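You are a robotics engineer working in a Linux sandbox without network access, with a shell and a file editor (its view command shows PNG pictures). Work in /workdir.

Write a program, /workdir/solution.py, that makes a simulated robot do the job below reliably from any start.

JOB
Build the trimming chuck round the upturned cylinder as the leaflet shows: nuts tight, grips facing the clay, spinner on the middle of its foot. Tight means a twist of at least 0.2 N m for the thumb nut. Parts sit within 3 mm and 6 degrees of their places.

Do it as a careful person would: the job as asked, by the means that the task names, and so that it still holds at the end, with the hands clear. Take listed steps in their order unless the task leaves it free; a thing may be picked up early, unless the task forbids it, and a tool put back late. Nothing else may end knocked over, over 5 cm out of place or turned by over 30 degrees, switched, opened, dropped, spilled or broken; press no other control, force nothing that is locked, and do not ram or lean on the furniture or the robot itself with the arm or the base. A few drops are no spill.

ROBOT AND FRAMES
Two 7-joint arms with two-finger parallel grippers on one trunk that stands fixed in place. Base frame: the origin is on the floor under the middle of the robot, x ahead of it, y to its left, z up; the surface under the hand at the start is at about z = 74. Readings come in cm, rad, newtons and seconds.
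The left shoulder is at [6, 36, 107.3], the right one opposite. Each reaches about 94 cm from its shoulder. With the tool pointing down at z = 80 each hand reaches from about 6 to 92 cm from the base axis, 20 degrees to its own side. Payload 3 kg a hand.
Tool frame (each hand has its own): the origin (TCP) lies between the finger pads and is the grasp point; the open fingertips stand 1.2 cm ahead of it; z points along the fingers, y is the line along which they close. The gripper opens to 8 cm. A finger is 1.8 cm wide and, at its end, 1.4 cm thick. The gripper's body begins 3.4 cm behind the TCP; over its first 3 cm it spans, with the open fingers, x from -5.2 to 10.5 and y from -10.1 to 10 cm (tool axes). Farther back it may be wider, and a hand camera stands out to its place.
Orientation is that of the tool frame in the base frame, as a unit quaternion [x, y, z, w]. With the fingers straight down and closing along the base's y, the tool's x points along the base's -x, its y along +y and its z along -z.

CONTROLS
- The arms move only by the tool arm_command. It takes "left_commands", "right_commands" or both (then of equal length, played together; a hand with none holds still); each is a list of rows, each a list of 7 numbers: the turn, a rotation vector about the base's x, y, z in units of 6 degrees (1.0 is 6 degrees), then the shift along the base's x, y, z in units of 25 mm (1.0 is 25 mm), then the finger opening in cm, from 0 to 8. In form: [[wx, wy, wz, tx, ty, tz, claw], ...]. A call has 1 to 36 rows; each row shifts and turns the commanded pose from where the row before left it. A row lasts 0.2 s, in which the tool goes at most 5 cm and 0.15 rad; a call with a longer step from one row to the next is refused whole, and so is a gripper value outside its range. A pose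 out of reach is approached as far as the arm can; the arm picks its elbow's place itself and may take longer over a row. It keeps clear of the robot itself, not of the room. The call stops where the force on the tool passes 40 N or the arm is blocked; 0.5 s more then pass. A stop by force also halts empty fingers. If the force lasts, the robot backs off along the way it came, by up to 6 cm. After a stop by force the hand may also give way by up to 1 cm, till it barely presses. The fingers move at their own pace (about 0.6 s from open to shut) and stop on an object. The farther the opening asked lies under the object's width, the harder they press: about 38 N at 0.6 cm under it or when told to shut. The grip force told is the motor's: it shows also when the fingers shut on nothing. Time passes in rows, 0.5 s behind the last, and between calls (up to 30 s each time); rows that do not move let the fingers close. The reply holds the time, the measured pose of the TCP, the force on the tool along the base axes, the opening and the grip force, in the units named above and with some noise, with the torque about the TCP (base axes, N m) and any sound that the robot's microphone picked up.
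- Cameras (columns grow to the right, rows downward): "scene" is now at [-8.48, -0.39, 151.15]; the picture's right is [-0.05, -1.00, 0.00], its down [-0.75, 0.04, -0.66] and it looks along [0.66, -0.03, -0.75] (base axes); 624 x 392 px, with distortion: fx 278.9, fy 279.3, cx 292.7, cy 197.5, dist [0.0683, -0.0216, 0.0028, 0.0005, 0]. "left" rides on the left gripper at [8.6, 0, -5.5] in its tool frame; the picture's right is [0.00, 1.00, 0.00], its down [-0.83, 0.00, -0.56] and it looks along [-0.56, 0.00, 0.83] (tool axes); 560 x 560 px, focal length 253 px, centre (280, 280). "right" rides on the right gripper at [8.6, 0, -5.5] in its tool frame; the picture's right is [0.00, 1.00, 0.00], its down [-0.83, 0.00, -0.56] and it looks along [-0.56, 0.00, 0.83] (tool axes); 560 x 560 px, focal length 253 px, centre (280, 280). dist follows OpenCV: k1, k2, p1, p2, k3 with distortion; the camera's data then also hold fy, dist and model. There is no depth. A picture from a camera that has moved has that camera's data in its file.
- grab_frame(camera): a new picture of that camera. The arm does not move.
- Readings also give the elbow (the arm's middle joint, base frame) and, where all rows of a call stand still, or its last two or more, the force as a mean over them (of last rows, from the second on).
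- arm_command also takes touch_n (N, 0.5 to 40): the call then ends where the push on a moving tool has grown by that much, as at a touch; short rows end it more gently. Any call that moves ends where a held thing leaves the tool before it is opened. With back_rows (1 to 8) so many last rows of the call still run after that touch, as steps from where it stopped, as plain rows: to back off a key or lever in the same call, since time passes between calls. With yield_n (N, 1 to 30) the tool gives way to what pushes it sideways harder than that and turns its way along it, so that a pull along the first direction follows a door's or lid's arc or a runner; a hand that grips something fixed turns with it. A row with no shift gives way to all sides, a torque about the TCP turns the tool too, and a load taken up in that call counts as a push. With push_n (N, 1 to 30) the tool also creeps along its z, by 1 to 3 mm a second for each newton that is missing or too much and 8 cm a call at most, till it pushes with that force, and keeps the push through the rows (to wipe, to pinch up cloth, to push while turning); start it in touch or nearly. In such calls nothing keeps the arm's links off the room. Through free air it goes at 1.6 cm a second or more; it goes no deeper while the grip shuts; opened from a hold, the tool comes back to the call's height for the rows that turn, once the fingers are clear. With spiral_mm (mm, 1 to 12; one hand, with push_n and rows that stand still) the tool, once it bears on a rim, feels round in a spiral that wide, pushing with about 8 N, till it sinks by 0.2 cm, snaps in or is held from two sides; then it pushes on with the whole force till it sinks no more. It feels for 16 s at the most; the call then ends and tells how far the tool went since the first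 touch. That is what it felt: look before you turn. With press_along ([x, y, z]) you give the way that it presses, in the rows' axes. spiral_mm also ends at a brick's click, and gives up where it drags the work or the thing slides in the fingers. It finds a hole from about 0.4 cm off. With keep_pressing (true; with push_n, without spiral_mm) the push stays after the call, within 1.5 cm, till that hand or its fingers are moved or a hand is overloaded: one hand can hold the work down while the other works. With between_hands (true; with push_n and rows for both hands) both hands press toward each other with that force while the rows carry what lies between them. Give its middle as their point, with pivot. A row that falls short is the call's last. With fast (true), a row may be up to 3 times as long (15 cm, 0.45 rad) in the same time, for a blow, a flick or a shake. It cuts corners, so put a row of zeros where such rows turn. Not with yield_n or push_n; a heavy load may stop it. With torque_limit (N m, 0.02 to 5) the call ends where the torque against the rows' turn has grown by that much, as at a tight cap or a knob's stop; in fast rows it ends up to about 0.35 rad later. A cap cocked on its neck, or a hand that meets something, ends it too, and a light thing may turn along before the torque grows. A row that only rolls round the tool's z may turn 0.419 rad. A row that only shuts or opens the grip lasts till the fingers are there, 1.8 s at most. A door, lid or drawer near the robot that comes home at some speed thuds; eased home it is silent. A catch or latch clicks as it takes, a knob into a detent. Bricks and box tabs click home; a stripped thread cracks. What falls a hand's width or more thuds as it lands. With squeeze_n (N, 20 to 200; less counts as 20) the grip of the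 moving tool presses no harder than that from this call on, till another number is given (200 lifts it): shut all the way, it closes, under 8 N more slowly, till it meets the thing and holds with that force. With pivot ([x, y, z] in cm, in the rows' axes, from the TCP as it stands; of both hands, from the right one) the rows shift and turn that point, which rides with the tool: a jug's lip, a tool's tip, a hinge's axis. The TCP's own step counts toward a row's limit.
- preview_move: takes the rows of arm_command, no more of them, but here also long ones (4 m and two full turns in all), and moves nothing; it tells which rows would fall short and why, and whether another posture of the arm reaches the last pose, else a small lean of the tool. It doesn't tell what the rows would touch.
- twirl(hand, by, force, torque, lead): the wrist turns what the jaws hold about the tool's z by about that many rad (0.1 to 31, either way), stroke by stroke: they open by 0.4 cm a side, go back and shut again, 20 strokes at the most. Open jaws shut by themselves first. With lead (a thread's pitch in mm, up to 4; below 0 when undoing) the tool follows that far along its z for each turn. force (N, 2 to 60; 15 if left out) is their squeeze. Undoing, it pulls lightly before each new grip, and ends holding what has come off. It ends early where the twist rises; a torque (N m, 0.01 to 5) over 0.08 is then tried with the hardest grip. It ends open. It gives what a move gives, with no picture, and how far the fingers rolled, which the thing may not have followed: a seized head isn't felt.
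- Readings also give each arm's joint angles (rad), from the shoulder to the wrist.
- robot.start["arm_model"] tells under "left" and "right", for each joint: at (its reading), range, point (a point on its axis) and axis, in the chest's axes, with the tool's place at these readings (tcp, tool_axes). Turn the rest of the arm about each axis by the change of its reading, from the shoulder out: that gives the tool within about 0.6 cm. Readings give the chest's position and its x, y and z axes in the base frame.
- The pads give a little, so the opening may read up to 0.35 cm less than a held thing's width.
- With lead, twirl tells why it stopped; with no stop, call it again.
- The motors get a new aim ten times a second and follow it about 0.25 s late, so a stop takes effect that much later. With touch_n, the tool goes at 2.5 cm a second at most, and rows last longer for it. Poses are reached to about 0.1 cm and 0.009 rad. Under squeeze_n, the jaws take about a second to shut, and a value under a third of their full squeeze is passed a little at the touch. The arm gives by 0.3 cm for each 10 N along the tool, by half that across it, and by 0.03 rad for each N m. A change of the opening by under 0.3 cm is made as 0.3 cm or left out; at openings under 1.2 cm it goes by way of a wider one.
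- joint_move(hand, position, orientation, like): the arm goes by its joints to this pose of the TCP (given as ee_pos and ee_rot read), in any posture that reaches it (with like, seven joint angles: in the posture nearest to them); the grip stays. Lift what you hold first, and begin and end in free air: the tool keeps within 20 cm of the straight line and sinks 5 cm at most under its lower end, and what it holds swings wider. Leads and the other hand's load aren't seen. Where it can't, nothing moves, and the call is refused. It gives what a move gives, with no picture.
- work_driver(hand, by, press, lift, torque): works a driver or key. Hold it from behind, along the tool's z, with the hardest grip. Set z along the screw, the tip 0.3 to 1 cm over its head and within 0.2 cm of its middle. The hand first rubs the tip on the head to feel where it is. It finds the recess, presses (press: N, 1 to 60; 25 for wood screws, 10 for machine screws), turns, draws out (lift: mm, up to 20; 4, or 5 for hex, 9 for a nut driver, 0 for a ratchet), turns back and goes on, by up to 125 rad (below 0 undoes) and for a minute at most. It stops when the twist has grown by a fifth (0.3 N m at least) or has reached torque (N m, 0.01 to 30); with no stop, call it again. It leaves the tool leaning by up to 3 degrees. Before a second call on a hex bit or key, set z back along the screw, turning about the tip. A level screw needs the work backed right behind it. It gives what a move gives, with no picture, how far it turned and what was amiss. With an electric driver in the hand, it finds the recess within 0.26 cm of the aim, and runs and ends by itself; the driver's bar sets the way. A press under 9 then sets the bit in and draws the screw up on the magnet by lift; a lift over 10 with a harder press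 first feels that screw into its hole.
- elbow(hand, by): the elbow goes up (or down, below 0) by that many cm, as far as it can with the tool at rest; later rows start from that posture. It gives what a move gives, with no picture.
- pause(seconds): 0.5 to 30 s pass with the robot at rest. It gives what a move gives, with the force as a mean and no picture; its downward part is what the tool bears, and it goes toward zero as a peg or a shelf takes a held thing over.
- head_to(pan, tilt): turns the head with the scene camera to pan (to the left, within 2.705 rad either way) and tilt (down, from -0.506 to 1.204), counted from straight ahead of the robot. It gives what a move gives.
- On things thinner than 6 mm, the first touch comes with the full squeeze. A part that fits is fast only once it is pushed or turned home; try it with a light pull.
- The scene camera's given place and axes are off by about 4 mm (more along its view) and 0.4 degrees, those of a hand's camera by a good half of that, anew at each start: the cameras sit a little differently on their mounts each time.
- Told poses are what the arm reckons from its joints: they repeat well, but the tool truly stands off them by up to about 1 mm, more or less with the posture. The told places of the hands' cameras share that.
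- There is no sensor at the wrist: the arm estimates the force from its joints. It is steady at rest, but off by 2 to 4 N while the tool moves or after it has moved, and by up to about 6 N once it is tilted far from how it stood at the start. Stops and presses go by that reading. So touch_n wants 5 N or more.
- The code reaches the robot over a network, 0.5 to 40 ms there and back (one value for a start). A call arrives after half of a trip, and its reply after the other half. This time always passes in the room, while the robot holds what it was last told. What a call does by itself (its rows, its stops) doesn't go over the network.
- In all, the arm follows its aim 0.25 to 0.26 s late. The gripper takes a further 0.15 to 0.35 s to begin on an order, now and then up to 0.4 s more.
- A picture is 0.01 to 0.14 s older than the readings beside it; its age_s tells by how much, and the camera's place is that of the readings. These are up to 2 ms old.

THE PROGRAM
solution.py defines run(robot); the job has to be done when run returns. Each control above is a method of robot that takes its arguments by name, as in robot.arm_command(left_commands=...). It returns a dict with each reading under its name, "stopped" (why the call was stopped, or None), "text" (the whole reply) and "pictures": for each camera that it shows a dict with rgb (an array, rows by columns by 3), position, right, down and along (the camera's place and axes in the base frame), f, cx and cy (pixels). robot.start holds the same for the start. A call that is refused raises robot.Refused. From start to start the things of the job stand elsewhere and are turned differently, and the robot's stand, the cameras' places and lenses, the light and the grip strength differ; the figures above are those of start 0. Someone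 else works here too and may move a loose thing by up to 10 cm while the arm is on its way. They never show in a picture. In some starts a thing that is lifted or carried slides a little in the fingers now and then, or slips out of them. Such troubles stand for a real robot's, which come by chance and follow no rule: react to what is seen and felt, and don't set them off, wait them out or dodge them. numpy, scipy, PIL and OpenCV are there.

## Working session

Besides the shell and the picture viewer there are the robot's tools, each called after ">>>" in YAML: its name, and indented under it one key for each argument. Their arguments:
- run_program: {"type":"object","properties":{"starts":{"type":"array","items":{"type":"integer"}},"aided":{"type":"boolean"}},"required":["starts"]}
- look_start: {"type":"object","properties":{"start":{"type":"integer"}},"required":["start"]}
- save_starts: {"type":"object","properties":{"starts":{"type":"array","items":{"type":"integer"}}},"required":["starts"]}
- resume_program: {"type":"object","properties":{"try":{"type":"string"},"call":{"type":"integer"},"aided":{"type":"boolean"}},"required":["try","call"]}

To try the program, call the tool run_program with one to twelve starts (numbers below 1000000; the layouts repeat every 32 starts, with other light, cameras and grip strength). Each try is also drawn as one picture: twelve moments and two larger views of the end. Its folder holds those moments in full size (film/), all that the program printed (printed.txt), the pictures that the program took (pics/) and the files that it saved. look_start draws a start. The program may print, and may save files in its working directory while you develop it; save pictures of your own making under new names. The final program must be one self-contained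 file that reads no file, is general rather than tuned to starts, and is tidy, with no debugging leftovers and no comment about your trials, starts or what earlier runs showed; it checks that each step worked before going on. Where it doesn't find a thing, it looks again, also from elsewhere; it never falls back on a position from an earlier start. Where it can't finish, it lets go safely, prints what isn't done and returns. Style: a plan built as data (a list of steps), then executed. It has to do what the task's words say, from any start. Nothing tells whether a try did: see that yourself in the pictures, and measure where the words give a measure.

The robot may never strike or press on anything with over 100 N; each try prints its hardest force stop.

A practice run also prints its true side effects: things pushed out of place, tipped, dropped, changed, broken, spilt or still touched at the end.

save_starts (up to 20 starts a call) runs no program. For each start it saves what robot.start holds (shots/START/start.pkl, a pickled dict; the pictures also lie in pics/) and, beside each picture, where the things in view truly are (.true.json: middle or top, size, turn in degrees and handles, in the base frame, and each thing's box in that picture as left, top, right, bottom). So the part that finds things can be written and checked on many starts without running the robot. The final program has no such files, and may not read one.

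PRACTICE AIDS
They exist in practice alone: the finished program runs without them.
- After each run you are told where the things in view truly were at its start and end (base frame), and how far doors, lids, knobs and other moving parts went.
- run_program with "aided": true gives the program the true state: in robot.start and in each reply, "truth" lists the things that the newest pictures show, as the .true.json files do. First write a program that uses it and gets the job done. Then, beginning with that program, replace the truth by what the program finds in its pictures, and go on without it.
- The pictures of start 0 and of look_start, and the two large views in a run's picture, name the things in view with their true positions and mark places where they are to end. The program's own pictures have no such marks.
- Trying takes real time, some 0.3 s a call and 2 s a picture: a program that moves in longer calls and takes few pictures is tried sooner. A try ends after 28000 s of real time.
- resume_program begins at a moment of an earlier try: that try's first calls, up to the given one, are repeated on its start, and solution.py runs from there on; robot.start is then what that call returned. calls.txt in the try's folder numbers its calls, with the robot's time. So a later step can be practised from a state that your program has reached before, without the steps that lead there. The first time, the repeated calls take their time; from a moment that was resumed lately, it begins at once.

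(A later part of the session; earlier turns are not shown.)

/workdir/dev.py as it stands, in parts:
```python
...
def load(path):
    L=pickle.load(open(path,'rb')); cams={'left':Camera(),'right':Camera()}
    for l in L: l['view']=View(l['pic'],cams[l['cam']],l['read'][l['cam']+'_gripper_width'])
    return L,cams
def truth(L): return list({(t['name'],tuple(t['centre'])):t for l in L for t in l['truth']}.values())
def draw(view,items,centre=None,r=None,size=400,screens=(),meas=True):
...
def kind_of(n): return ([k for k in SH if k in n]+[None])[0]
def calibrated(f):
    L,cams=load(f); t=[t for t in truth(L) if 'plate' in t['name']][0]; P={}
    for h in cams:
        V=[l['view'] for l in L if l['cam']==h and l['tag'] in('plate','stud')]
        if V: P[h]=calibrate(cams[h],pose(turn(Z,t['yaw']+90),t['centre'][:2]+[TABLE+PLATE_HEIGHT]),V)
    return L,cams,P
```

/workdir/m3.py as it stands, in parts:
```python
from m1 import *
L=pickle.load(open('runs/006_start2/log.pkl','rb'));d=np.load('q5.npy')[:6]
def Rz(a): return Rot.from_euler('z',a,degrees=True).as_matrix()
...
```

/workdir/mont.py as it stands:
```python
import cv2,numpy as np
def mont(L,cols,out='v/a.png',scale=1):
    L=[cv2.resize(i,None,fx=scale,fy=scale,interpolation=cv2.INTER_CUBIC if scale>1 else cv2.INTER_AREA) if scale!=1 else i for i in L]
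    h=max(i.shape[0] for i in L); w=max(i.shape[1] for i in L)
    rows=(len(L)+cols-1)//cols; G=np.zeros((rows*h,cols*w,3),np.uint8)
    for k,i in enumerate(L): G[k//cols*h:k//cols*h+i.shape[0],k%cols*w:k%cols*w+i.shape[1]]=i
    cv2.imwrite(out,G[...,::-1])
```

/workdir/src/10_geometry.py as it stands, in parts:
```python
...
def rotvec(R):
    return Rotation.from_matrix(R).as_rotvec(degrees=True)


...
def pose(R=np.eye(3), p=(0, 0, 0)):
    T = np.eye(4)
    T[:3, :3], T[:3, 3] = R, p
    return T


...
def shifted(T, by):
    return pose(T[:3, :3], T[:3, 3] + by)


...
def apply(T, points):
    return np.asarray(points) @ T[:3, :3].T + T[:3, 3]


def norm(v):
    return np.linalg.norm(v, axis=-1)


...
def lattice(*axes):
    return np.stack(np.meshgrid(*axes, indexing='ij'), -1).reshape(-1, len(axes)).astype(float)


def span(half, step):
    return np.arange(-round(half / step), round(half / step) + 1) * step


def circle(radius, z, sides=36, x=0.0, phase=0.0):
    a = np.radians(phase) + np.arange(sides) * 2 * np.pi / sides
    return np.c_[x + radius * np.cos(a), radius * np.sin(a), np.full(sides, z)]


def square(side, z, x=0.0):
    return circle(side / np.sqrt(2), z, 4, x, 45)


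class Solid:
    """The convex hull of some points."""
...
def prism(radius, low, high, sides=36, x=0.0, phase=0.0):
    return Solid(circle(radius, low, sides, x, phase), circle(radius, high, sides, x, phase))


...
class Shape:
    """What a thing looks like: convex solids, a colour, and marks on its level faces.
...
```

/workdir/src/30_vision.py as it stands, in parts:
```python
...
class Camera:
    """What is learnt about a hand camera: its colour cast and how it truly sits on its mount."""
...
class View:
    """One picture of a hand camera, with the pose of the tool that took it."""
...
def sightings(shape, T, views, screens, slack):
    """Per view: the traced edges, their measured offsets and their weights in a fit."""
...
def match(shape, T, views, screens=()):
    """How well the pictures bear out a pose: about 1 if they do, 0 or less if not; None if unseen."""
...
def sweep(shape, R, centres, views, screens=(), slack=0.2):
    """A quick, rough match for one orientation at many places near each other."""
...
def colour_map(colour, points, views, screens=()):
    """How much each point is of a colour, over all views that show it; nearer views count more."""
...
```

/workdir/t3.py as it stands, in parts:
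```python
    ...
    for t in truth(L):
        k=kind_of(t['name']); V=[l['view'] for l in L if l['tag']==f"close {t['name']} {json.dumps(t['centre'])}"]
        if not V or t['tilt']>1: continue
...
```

View /workdir/v/a.png

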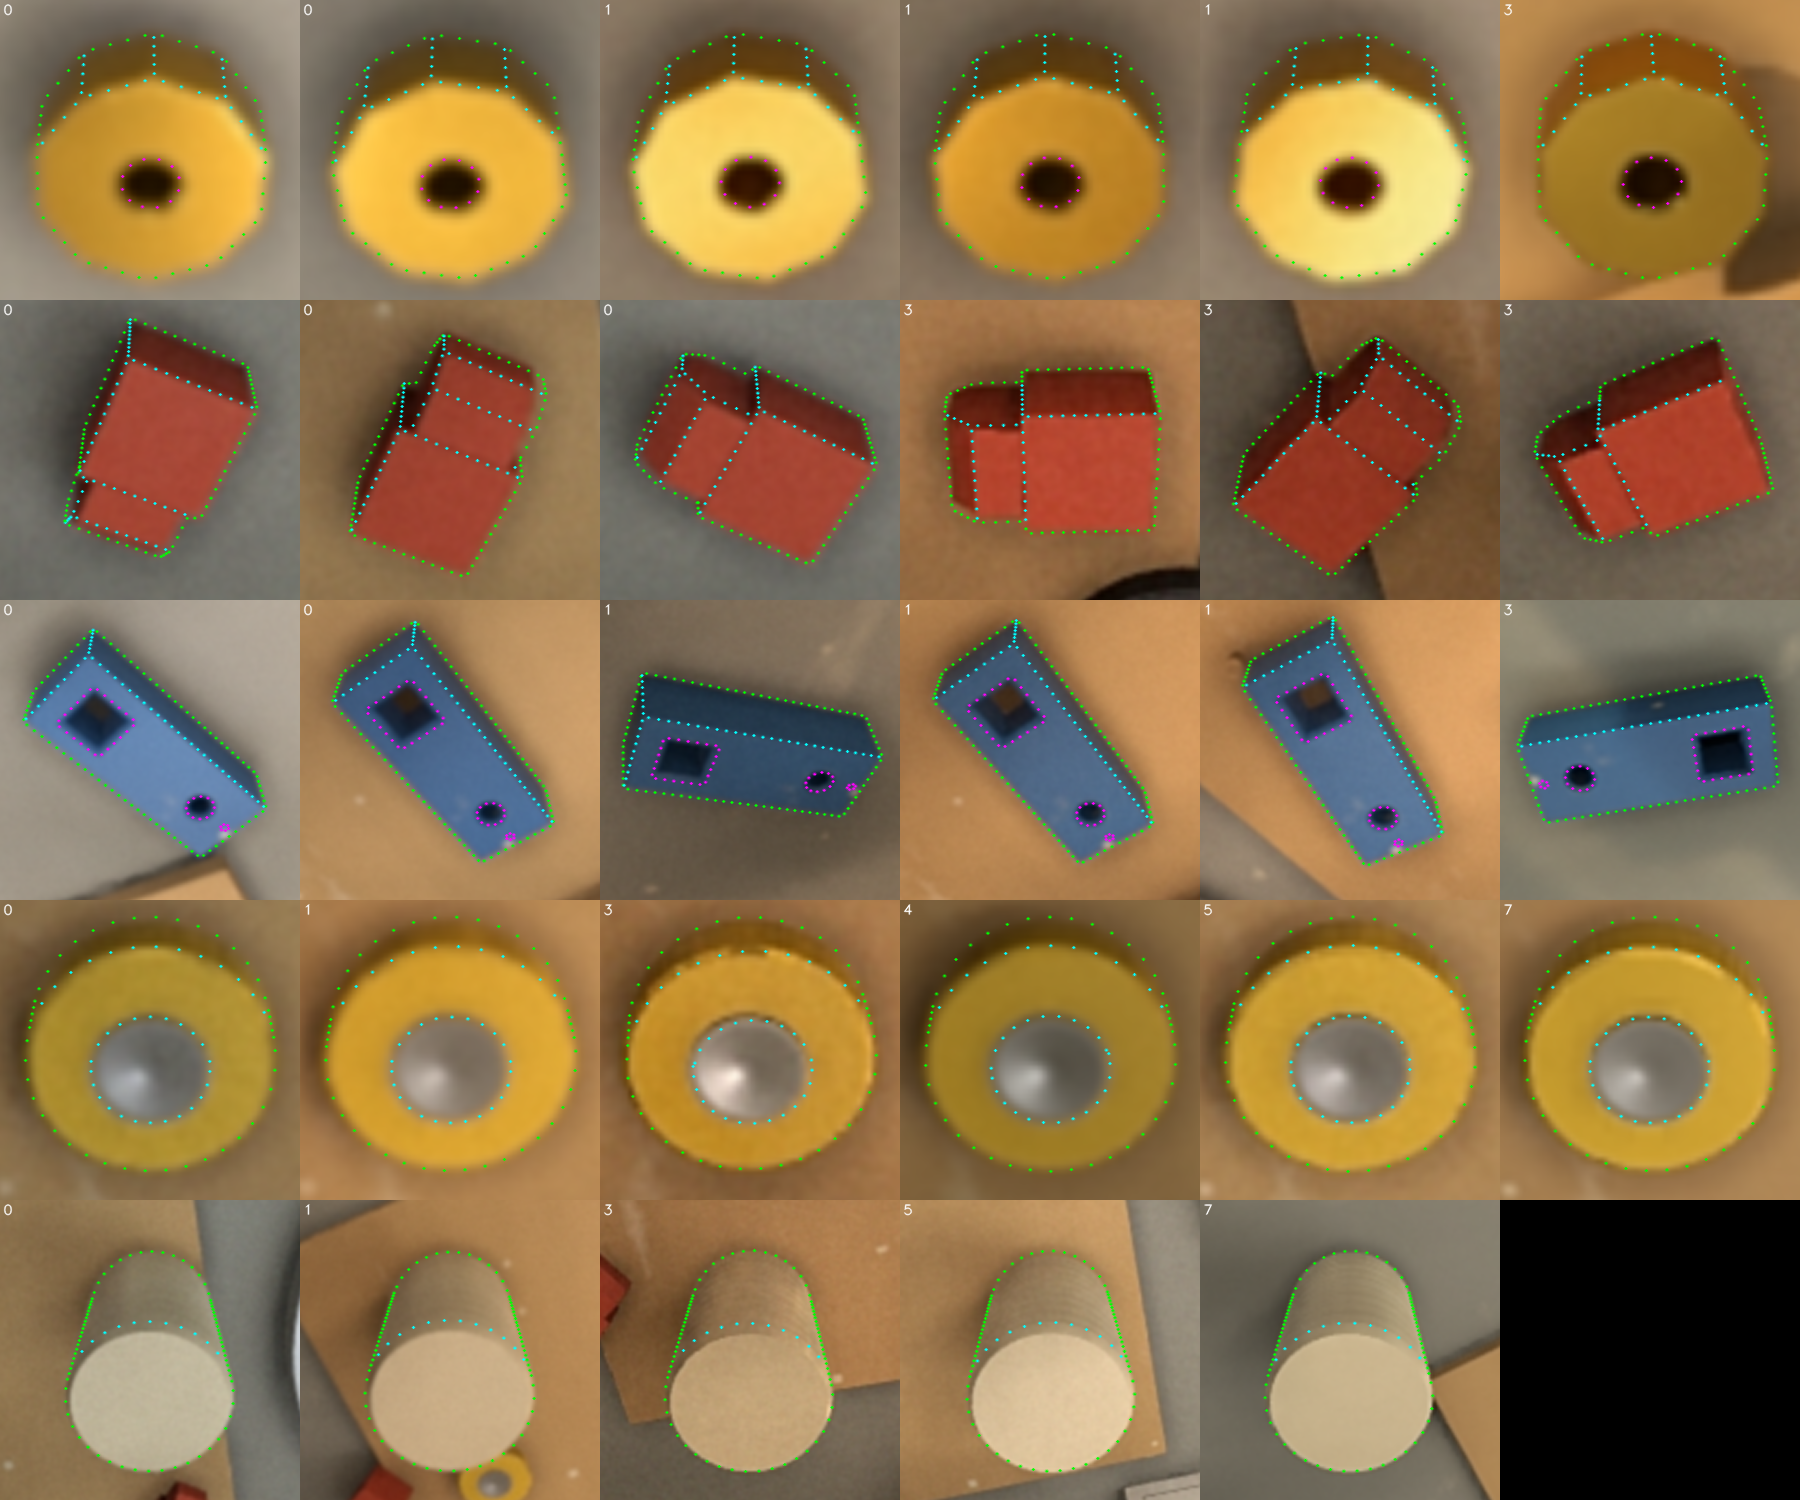

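```bash
cd /workdir && cat > t4.py <<'E'
exec(open('dev.py').read())
cv2.setNumThreads(1)
def lathe(prof,sides=36,phase=0): return Solid(*[circle(r,z,sides,0,phase) for r,z in prof])
MK=dict(
 nut=(lambda R,c,cz,zb,hr:Shape([lathe([(R-c,.73),(R,.73-cz),(R,zb)],10),prism(.8,-.73,zb,24)],'yellow',[(circle(hr,.73,12),HOLE,1),(circle(hr,-.73,12),HOLE,-1)],step=.2),[1.3,.06,.08,-.35,.33]),
 spinner=(lambda R,c,zt,cr,cz:Shape([lathe([(R-c,zt),(R,zt-c),(R,-.7)]),prism(cr,zt,cz,24)],'yellow'),[1.9,.06,.5,.9,.7]),
 cyl=(lambda R,rt,zt,rb:Shape([lathe([(rt,4.25),(R,zt),(rb,-4.25)])],'clay',step=.4),[2.7,2.55,3.5,2.69]),
 cushion=(lambda R,c,h:Shape([lathe([(R-c,h),(R,h-c),(R,-.5)])],'black'),[2.9,.06,.5]),
 slider=(lambda rx,rr,sx,ss:Shape([box((-3.4,3.4),(-1.3,1.3),(-.9,.9))],'blue',[(circle(rr,.9,12,rx),HOLE,1),(square(ss,.9,sx),HOLE,1)]),[2,.42,-2,1.5]),
 grip=(lambda xb,ny,nz,cx,cz,lo:Shape([box((xb,1.9),(-1.2,1.2),(-1,1)),Solid(lattice((xb,cx),(-ny,ny),(lo,nz)),lattice([-1.9],(-ny,ny),(lo+nz-cz,cz)))],'red',step=.2),[-.5,1,.9,-1.4,.4,-.9]))
keep=pickle.load(open('/tmp/keep.pkl','rb'))
def mk(told,mount,casts,_,rgb,f):
    v=View.__new__(View); c=Camera(); c.mount=mount;c.casts=casts; v.camera=c;v.told=told;v.rgb=rgb.astype(np.float32);v.f=f;v.middle=np.array([279.5,279.5]);v.hand=[];v.maps={}; return v
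for k in sys.argv[1:]:
    I=[(T,[mk(*v) for v in V]) for kk,T,V in keep if kk==k][::-1][:8]
    f,p=MK[k]; p=np.array(p,float)
    def obj(p):
        sh=f(*p); a=b=0; zs=[]
        for T,V in I:
            T=fit(sh,T,V,sigma=(1,1,1,.3,.3,15),slack=.15); zs.append(T[2,3])
            for v,e,o,w,_ in sightings(sh,T,V,(),0): a+=(w*np.exp(-(o/.7)**2)).sum(); b+=w.sum()
        return a/b,np.array(zs)
    best,zs=obj(p); print(k,p,best,flush=True)
    for d in(.08,.04,.02):
        for i in range(len(p)):
            for sg in(1,-1):
                moved=False
                while True:
                    q=p.copy();q[i]+=sg*d*(4 if k=='cyl' and i==2 else 1)
                    try:o,z=obj(q)
                    except Exception: break
                    if o>best+1e-3: best,p,zs=o,q,z; moved=True
                    else: break
                if moved: break
    print(k,p,best,zs,flush=True)
E
(OMP_NUM_THREADS=1 python t4.py nut spinner cushion > /tmp/o1 & OMP_NUM_THREADS=1 python t4.py cyl slider grip > /tmp/o2; wait); cat /tmp/o1 /tmp/o2
```

```text
nut [ 1.3   0.06  0.08 -0.35  0.33] 0.5887113828287378
nut [ 1.3   0.22 -0.04 -0.35  0.33] 0.8039379601519476 [74.69 74.62 75.44 74.74 74.66 74.67 74.71 74.64]
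spinner [1.9  0.06 0.5  0.9  0.7 ] 0.6713386619838316
spinner [1.88 0.02 0.42 0.92 0.66] 0.7691739341234991 [75.54 75.55 75.52 75.66 75.69 75.63]
cushion [2.9  0.06 0.5 ] 0.6819430098133064
cushion [ 2.9  -0.    0.34] 0.7701048983220057 [75.4  74.56 75.41 75.6  74.59]
cyl [2.7  2.55 3.5  2.69] 0.6747481906022783
cyl [2.7  2.67 3.34 2.69] 0.7361362976354126 [77.94 78.89 78.95 78.99 78.9 ]
slider [ 2.    0.42 -2.    1.5 ] 0.7395073726621969
slider [ 2.    0.44 -2.    1.42] 0.7717097621769761 [74.84 75.76 74.86 74.86 75.79 75.83 75.78 74.86]
grip [-0.5  1.   0.9 -1.4  0.4 -0.9] 0.6944165004378953
grip [-0.48  1.14  0.96 -1.4   0.36 -1.1 ] 0.8015689346276864 [74.99 75.8  75.83 75.87 75.86 74.91 74.93 75.02]
```

```bash
cd /workdir && cat > t5.py <<'E'
exec(open('dev.py').read())
out=[]
def add(v,c,r): out.append(draw(v,[],c,r,440))
L,cams,P=calibrated('runs/012_start5/log.pkl')
for t in truth(L):
    if 'nut' in t['name'] and t['tilt']>45:
        for l in L:
            if l['tag']==f"close {t['name']} {json.dumps(t['centre'])}": add(l['view'],t['centre'],1.8)
L,cams,P=calibrated('runs/012_start4/log.pkl')
for l in L:
    if 'close' in l['tag'] and 'cyl' in l['tag']: add(l['view'],json.loads(l['tag'][l['tag'].index('['):]),5.5)
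for r,idx,rad in ((8,0,1.9),(7,0,3),(9,0,3.5),(9,1,3.5),(10,0,5),(10,1,2.2),(11,0,2.4)):
    L,_=load(f'runs/{r:03d}_start2/log.pkl'); v=[l['view'] for l in L if l['tag']=='held'][idx]; add(v,apply(v.tool,[0,0,1]),rad)
L,_=load('runs/010_start2/log.pkl')
for l in L:
    if l['tag'] in('side','under') and len(out)<13: add(l['view'],l['read']['right_ee_pos'],3)
L,_=load('runs/006_start2/log.pkl')
for tag,rad in(('nut',2),('spinner',2.4),('cyl',5)):
    l=[l for l in L if l['tag']==tag][-1]; t=min([t for t in l['truth'] if kind_of(t['name'])==tag],key=lambda t:norm(t['centre']-l['view'].tool[:3,3])); add(l['view'],t['centre'],rad)
mont(out,4)
E
python t5.py
```

```text
Traceback (most recent call last):
  File "/workdir/t5.py", line 19, in <module>
    l=[l for l in L if l['tag']==tag][-1]; t=min([t for t in l['truth'] if kind_of(t['name'])==tag],key=lambda t:norm(t['centre']-l['view'].tool[:3,3])); add(l['view'],t['centre'],rad)
                                                             ~^^^^^^^^^
TypeError: 'NoneType' object is not iterable
```

View /workdir/v/a.png

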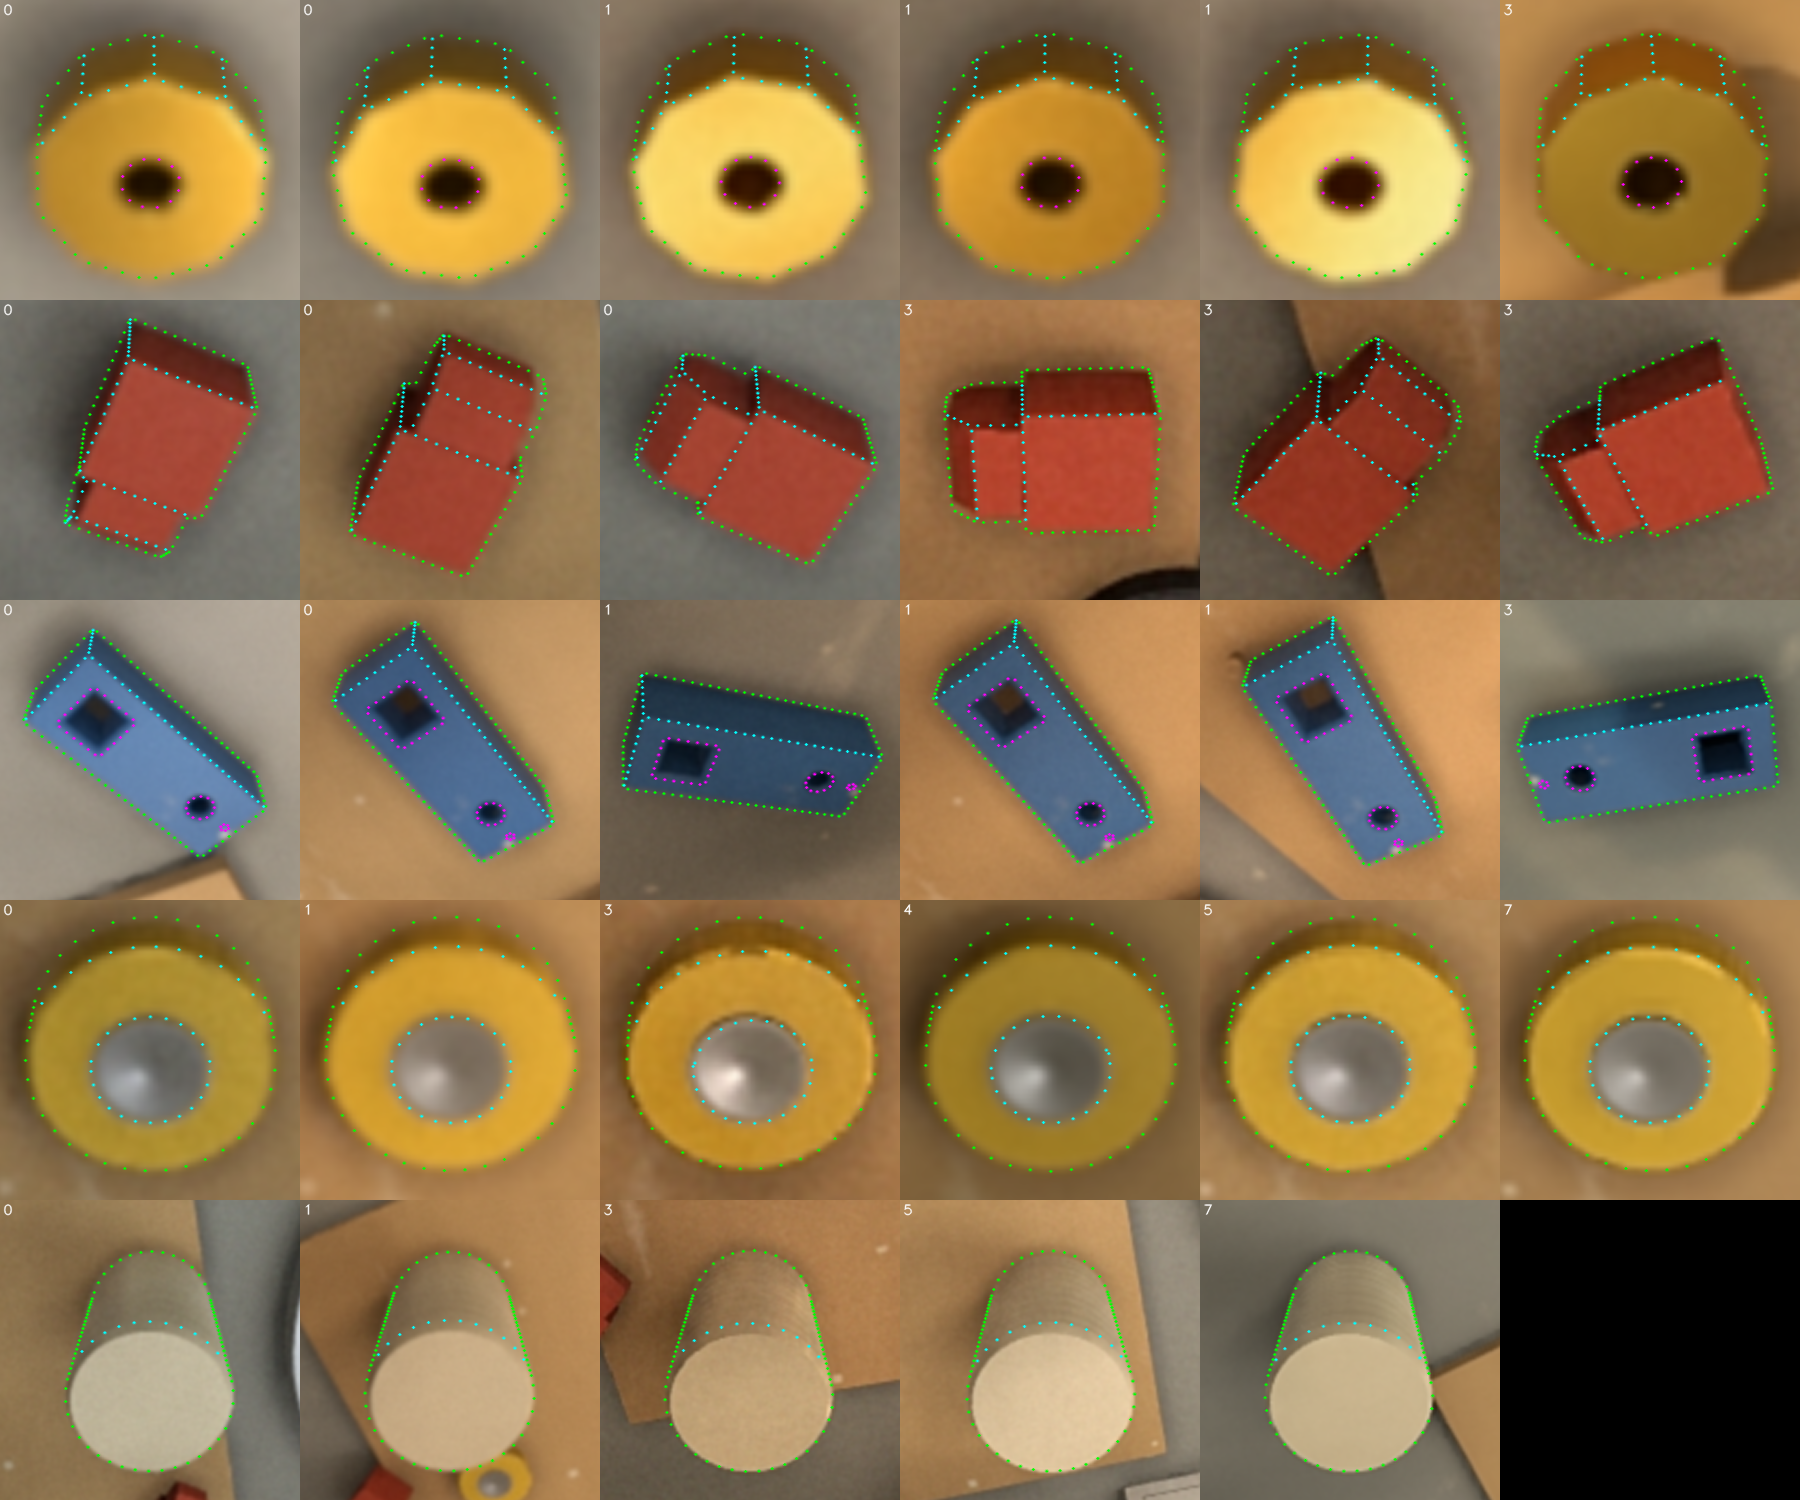

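```bash
cd /workdir && python - <<'E'
s=open('t5.py').read()
s=s.replace("l['truth'] if kind_of(t['name'])==tag]","truth(L2) if kind_of(t['name'])==tag]").replace("for tag,rad in(","L2=pickle.load(open('runs/005_start2/log.pkl','rb'))\nfor tag,rad in(")
open('t5.py','w').write(s)
E
rm v/a.png; python t5.py
```

```text
(no output)
```

View /workdir/v/a.png

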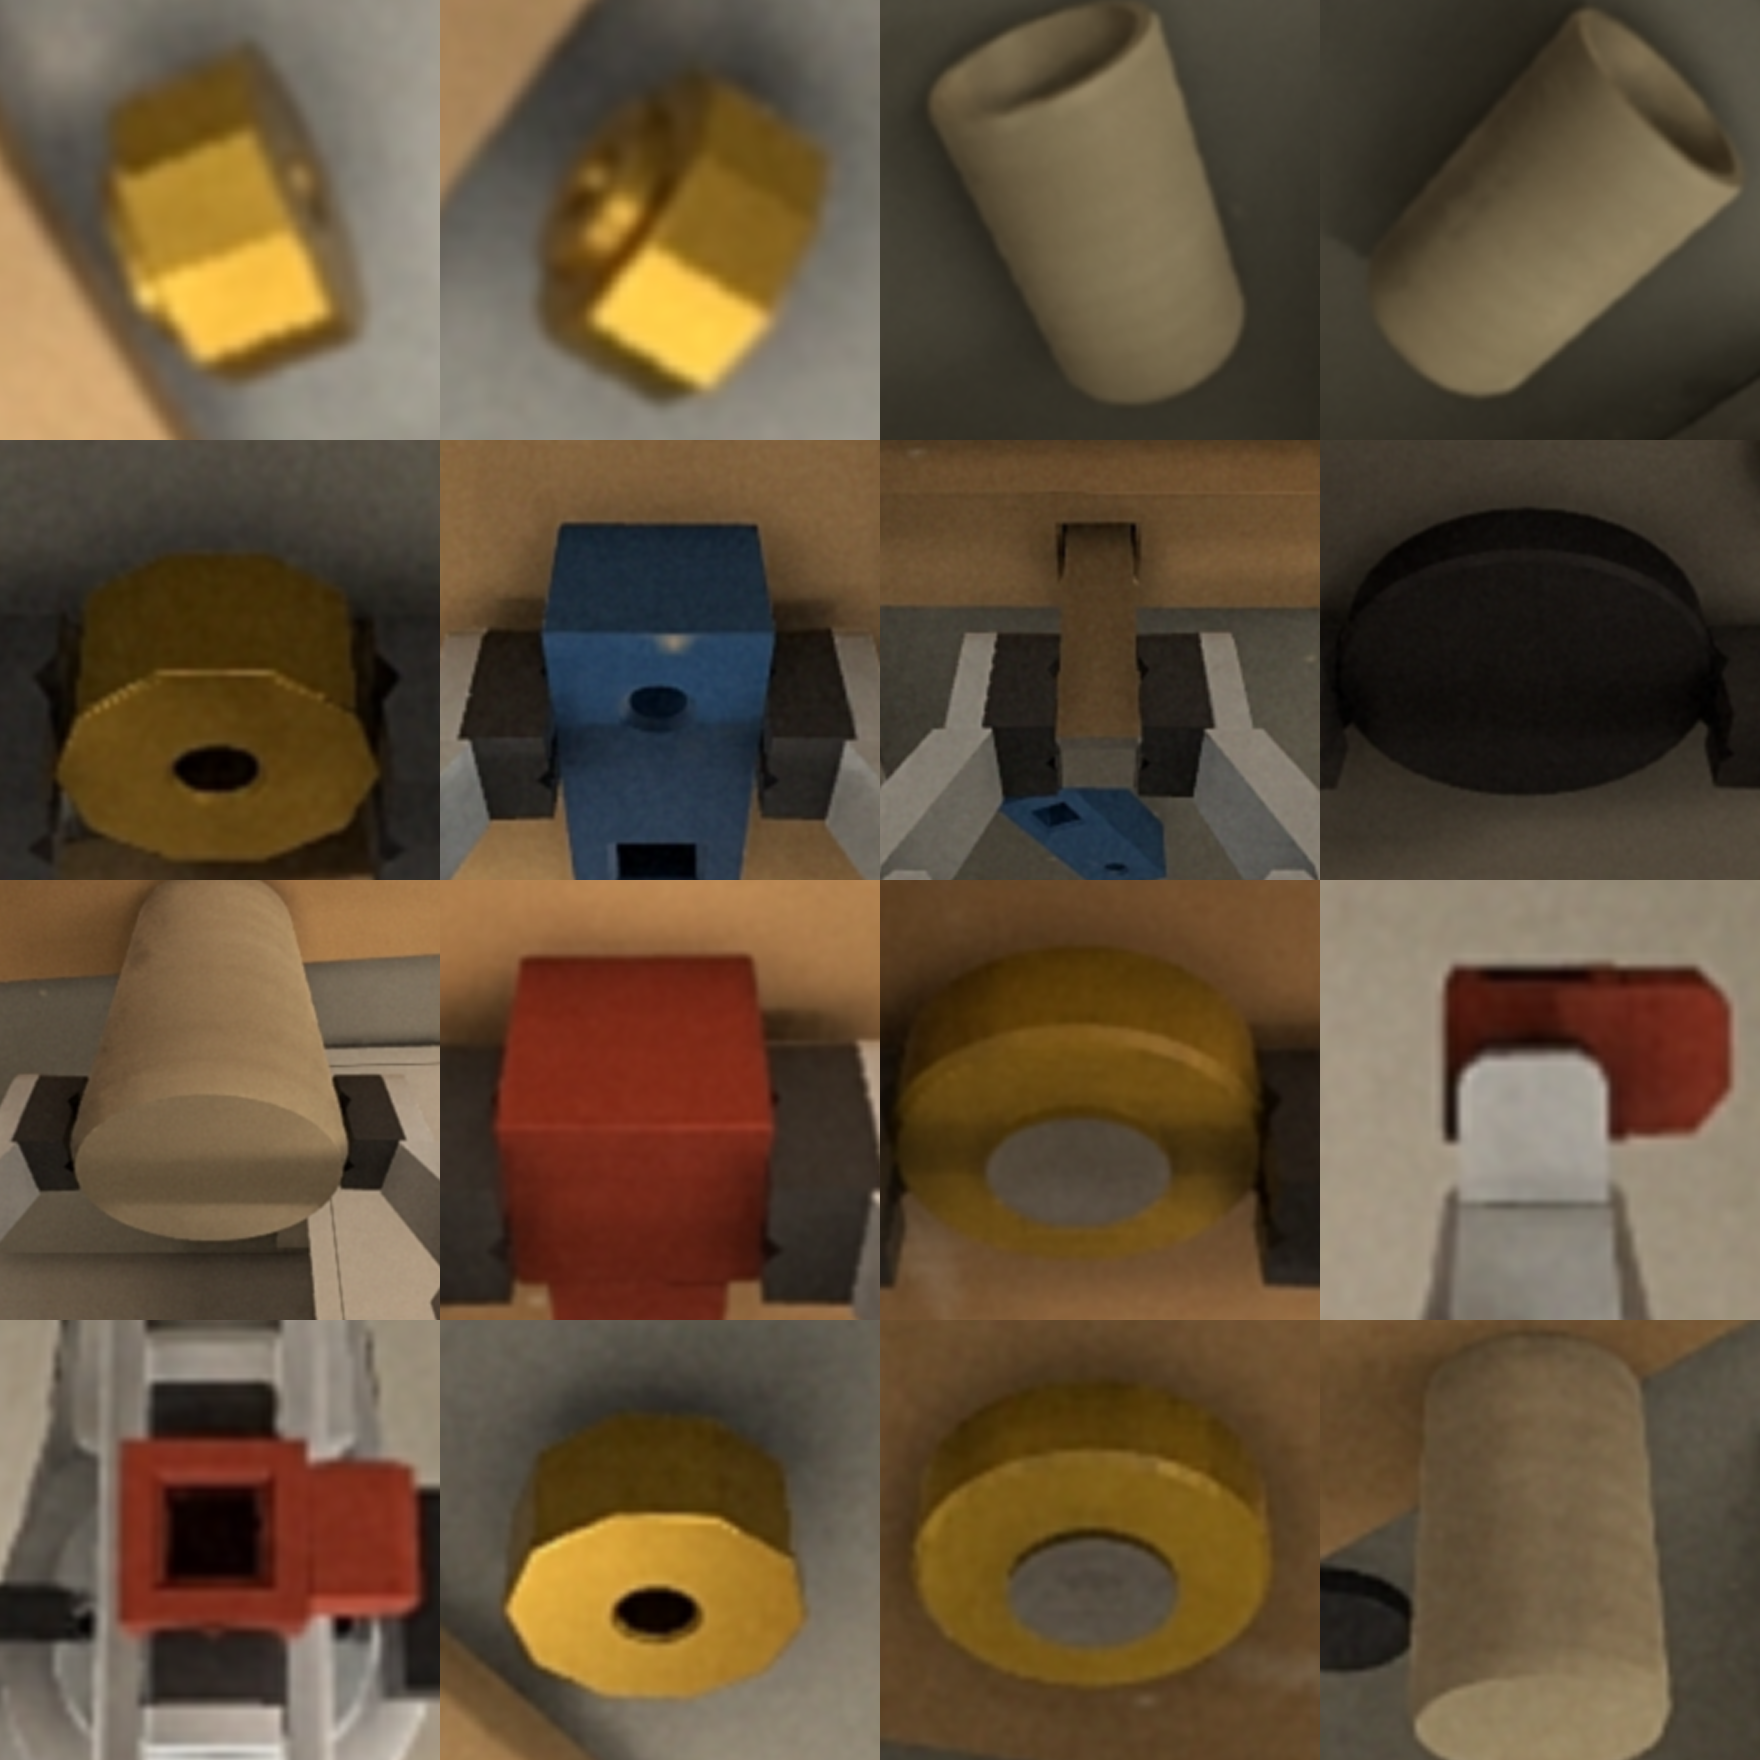

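```bash
cd /workdir && python - <<'E'
s=open('t4.py').read()
a=s.index('MK=dict('); b=s.index('keep=pickle')
s=s[:a]+'''MK=dict(
 nut=(lambda R,zb,hr:Shape([prism(R,zb,.74,10),prism(.85,-.74,zb,24)],'yellow',[(circle(hr,.74,12),HOLE,1)],step=.2),[1.3,-.36,.34]),
 spinner=(lambda R,zt,cr,zb:Shape([prism(R,zb,zt),prism(cr,zt,.7,24)],'yellow'),[1.87,.55,.9,-.65]),
 cyl=(lambda R,rt,zt:Shape([lathe([(rt,4.25),(R,zt),(R,-4.25)])],'clay',step=.4),[2.7,2.5,3.7]),
 cushion=(lambda R,h:Shape([prism(R,-h,h)],'black'),[2.88,.46]))
'''+s[b:]
s=s.replace("for d in(.08,.04,.02)","for d in(.04,.02)")
open('t4.py','w').write(s)
E
(OMP_NUM_THREADS=1 python t4.py nut spinner > /tmp/o1 & OMP_NUM_THREADS=1 python t4.py cyl cushion > /tmp/o2; wait); cat /tmp/o1 /tmp/o2
cat > t6.py <<'E'
exec(open('dev.py').read())
out=[]
for s in (0,3,4):
    L,cams,P=calibrated(f'runs/012_start{s}/log.pkl'); T=truth(L)
    b=np.mean([t['centre'] for t in T if 'rod' in t['name']],0)-[10,0,3]
    print(b,[t for t in T if 'leaf' in t['name']], P['left'][:3,3])
    V=[l['view'] for l in L if l['tag']=='survey']
    B=fit(BOARD,pose(p=b),V[:4],sigma=LEVEL,slack=1); R=fit(RACK,B,V[2:4],sigma=LEVEL); print(B[:3,3],rotvec(B[:3,:3]),R[:3,3],match(BOARD,B,V[:4]),match(RACK,R,V[2:4]))
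    lf=pose(p=b+[25,-26.5,-.9])
    for v in V[3],V[5],V[7]: out.append(draw(v,[(BOARD,B),(RACK,B),(BOARD,shifted(B,[0,-53,0])),(LEAFLET,lf)],size=600))
mont(out,3)
E
python t6.py; grep -h -i leaf -A6 shots/3/pics/000_scene.true.json | head -30
```

```text
nut [ 1.3  -0.36  0.34] 0.7948537925969464
nut [ 1.3  -0.38  0.34] 0.8003120962580302 [74.72 74.65 75.46 74.77 74.7  74.71 74.75 74.66]
spinner [ 1.87  0.55  0.9  -0.65] 0.720269463984858
spinner [ 1.87  0.47  0.92 -0.67] 0.7694194208199119 [75.48 75.5  75.44 75.57 75.63 75.58]
cyl [2.7 2.5 3.7] 0.8341693008487672
cyl [2.7 2.5 3.7] 0.8341693008487672 [78.21 79.2  79.2  79.24 79.17]
cushion [2.88 0.46] 0.7712891525179232
cushion [2.88 0.48] 0.7730291585200202 [75.29 74.44 75.33 75.5  74.48]
[71.  29.5 74.9] [] [69.57  1.95 76.27]
[71.09 29.5  74.89] [ 0.12 -0.11  0.08] [70.85 29.46 74.89] 0.45523610264877046 0.21664102313242783
[66.  44.5 74.9] [] [68.15 19.94 76.21]
[65.97 44.53 74.9 ] [-0.    0.02  0.08] [65.79 44.37 74.9 ] 0.4326831518401191 0.1102033763422075
[66.  39.5 74.9] [] [65.49 12.95 76.18]
[65.99 39.45 74.89] [-0.09 -0.15 -0.1 ] [65.8  39.41 74.89] 0.438390673776893 0.13681332634365165
```

View /workdir/v/a.png

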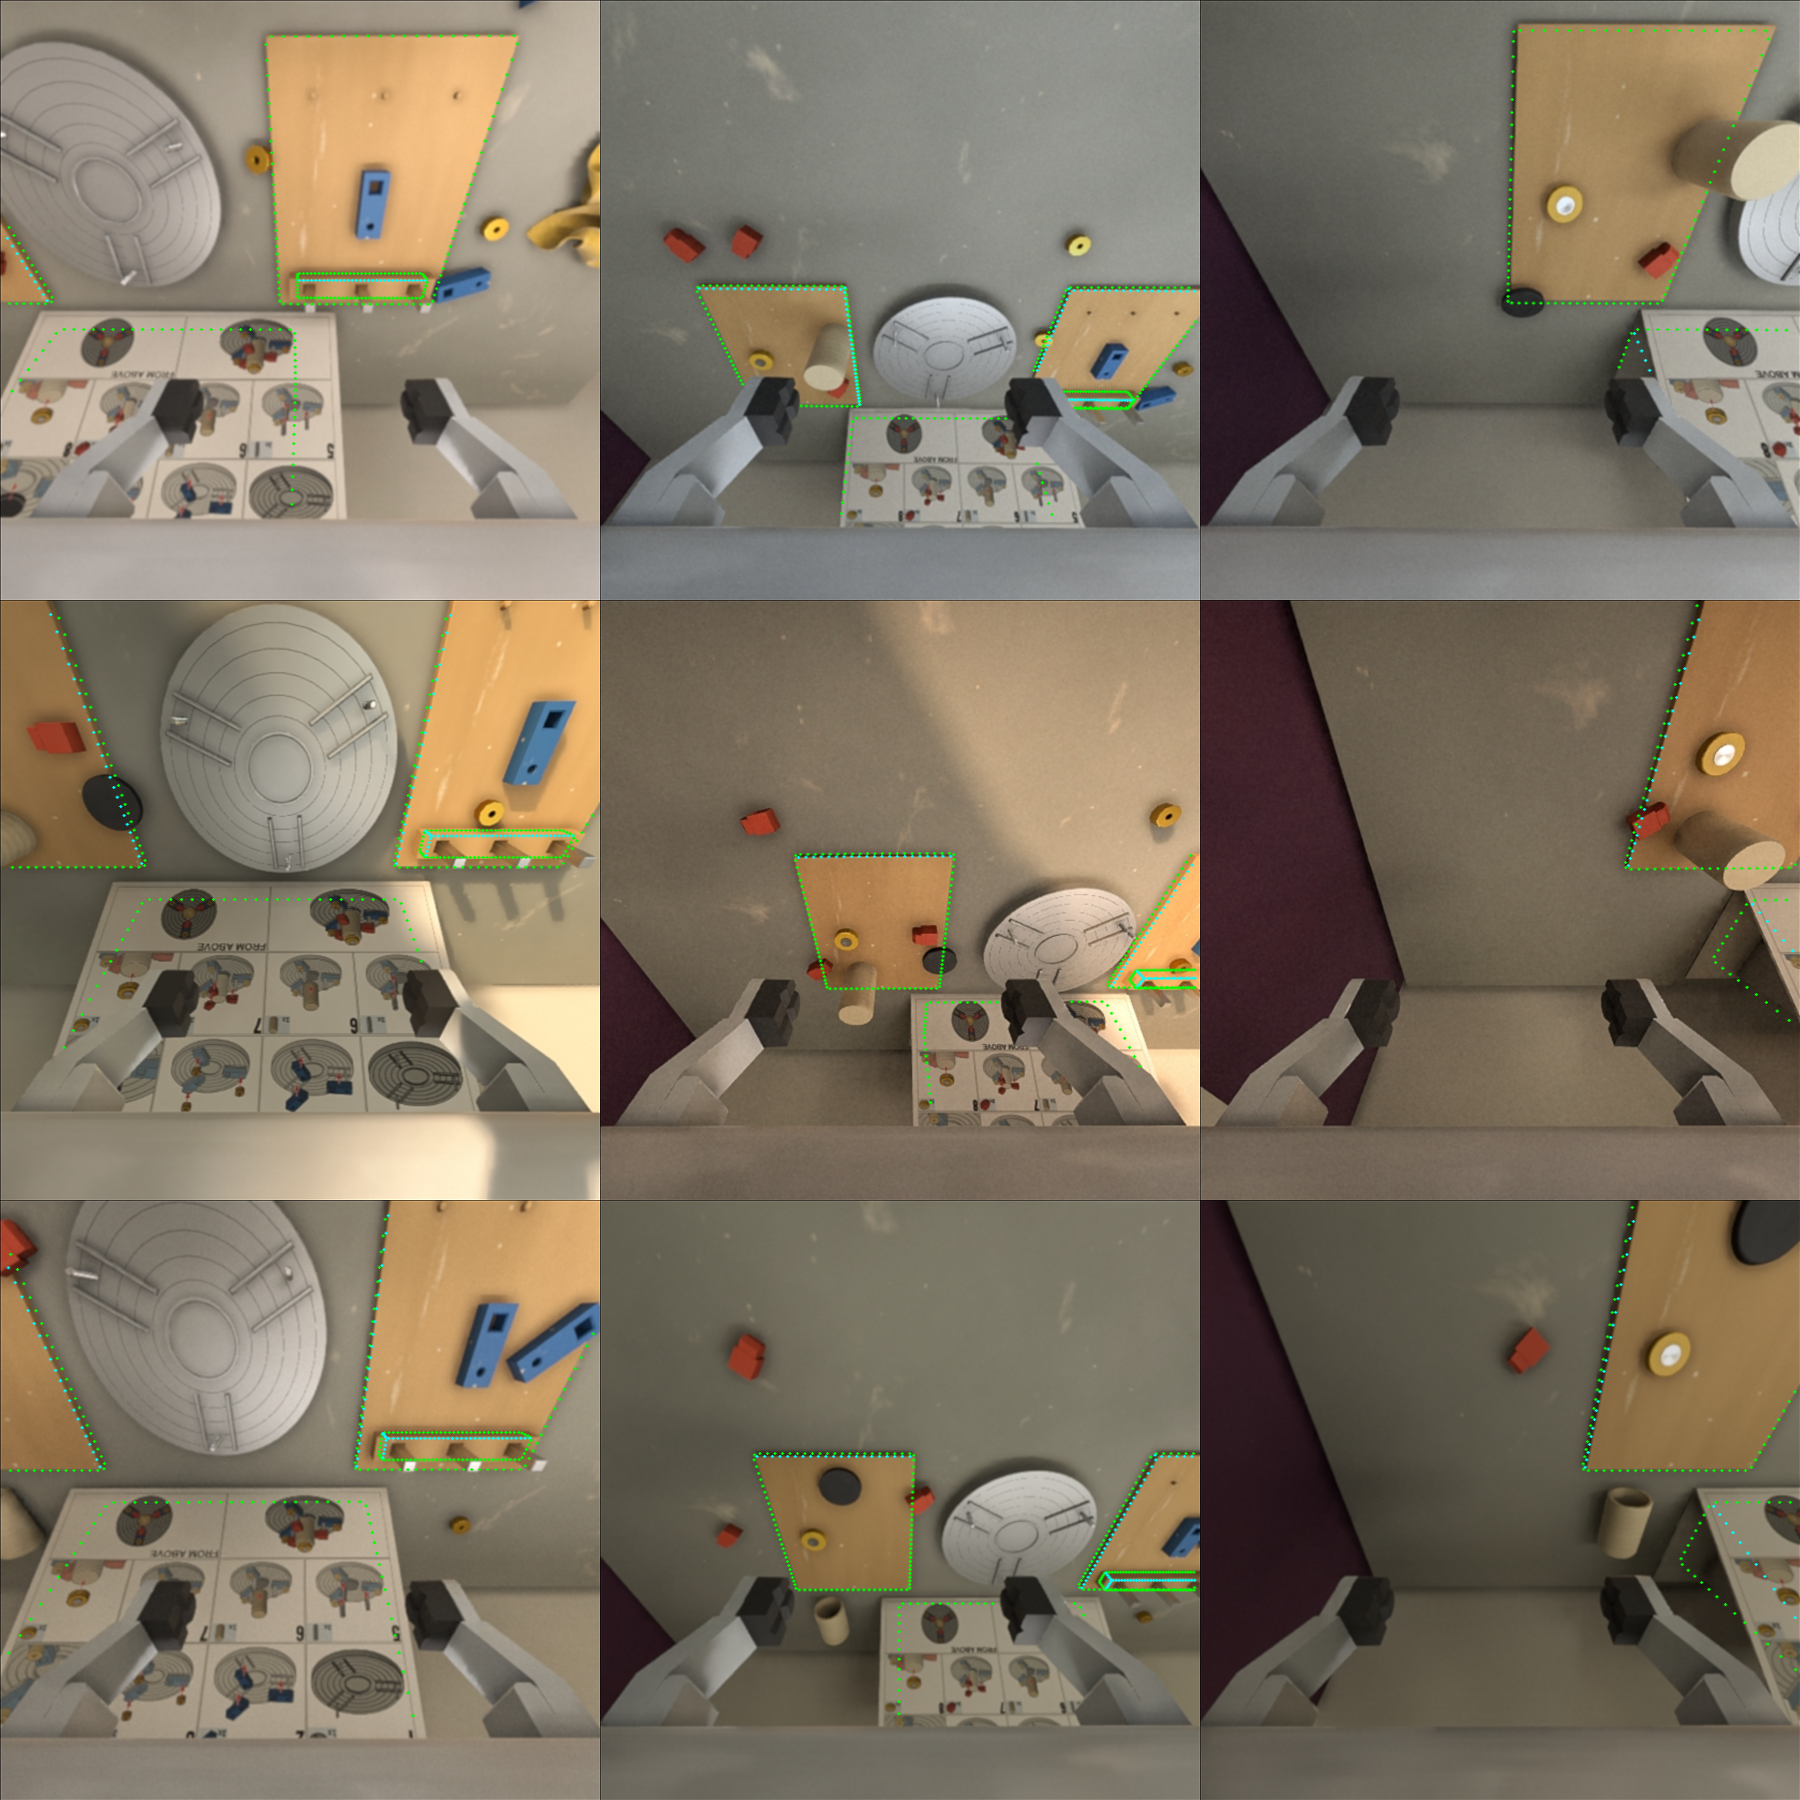

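```bash
cd /workdir && grep -h -i -E "twirl|strokes" runs/00[789]_start2/printed.txt | cut -c1-420; cat > t7.py <<'E'
exec(open('dev.py').read())
def mk(d,w,h): return Shape([Solid(lattice((-d,d),(-w,w),[0]),lattice([0],(-w,w),[h]))],step=1.5)
D=[]
for s in (0,1,3,4,5,7):
    L,cams,P=calibrated(f'runs/012_start{s}/log.pkl'); T=truth(L)
    b=np.mean([t['centre'] for t in T if 'rod' in t['name']],0)-[10,0,3]
    V=[l['view'] for l in L if l['tag']=='survey']
    sh=mk(9.5,20,26.6); C=lattice(span(3,.4),span(6,.4),[0])+b+[25,-26.5,-.9]
    sc=sweep(sh,np.eye(3),C,V,slack=.4); T=fit(sh,pose(p=C[sc.argmax()]),V,sigma=LEVEL,slack=1); print(s,b,T[:3,3]-b+[0,26.5,0],rotvec(T[:3,:3]),match(sh,T,V),P['left'][:3,3]-b+[0,26.5,0])
    D.append((T,V))
    for v in V: v.maps={}
    # wall
    G=lattice(np.arange(40,100,1.),np.arange(-100,-30,.5),[TABLE]); m=colour_map('purple',G,V).reshape(60,-1).mean(0); print('  wall',np.arange(-100,-30,.5)[m>.5].max()-b[1]+26.5)
def obj(p):
    sh=mk(*p);a=b=0
    for T,V in D[::2]:
        T=fit(sh,T,V,sigma=LEVEL,slack=.8)
        for v,e,o,w,_ in sightings(sh,T,V,(),0.3): a+=(w*np.exp(-(o/1.5)**2)).sum(); b+=e.weight.sum()
    return a/b
p=np.array([9.5,20,26.6]);best=obj(p)
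for d in(.6,.3,.15):
    for i in range(3):
        for sg in(1,-1):
            while True:
                q=p.copy();q[i]+=sg*d*(3 if i==2 else 1);o=obj(q)
                if o>best+1e-3:best,p=o,q
                else:break
print(p,best); sh=mk(*p)
mont([draw(v,[(sh,fit(sh,T,V,sigma=LEVEL,slack=.8))],size=500) for T,V in D[2:4] for v in (V[2],V[3],V[7])],3)
E
python t7.py
```

```text
twirl l 57.9 [62.92 17.82 80.67]  F [0.1, -0.6, 0.3] T [-0.02, 0.04, -0.08] w 0.0 28.1 the grip shut on nothing {'stops so far': '3, the hardest at 40 N', 'fingers rolled': 4.014, 'strokes': 2}
strokes: 2
twirl l 60.0 [62.92 17.82 80.67]  F [0.2, -0.6, 0.3] T [-0.03, 0.04, -0.08] w 0.0 27.8 the jaws are shut, and hold nothing {'stops so far': '3, the hardest at 40 N', 'fingers rolled': 0.0, 'strokes': 0}
twirl l 58.1 [62.98 17.78 80.04]  F [-1.3, -0.9, -0.2] T [0.0, -0.1, 0.0] w 3.96 0.1  {'fingers rolled': 6.301, 'strokes': 3}
twirl l 121.5 [62.91 17.77 79.87]  F [-0.8, -1.2, -0.4] T [0.04, -0.09, 0.09] w 4.06 0.1  {'fingers rolled': 16.755, 'strokes': 6}
twirl l 185.0 [62.9  17.76 79.76]  F [-2.1, -0.7, -1.8] T [-0.04, -0.26, 0.01] w 3.96 0.1  {'fingers rolled': 15.708, 'strokes': 6}
strokes: 6
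twirl l 222.8 [62.87 17.86 79.78]  F [0.6, -0.3, -0.2] T [0.0, 0.2, -0.05] w 3.85 0.2 the twist at the wrist rose to the torque asked for {'fingers rolled': 3.857, 'strokes': 4}
strokes: 4
0 [71.  29.5 74.9] [24.97  1.84 -0.89] [-0.03  0.11 -0.47] 0.17555647906658634 [-1.43 -1.05  1.37]
  wall -70.5
1 [71.  29.5 74.9] [25.59 -0.83 -0.89] [-0.01  0.21  0.06] 0.1829077283374792 [-0.73  1.06  1.24]
  wall -70.5
3 [66.  44.5 74.9] [25.63 -0.   -0.9 ] [0.1  0.08 0.26] 0.1794232661125734 [2.15 1.94 1.31]
  wall -70.5
4 [66.  39.5 74.9] [26.14 -0.2  -0.89] [-0.16  0.13  0.  ] 0.12300308609960536 [-0.51 -0.05  1.28]
  wall -70.0
5 [66.  29.5 74.9] [25.13  2.09 -0.9 ] [0.03 0.07 0.5 ] 0.18974872301056978 [-0.66 -1.05  1.28]
  wall -70.0
7 [71.  29.5 74.9] [25.75  0.75 -0.89] [ 0.02  0.12 -1.09] 0.27362697927608487 [1.28 1.06 1.26]
  wall -70.0
[ 9.8  21.05 24.35] 0.6113717396681463
```

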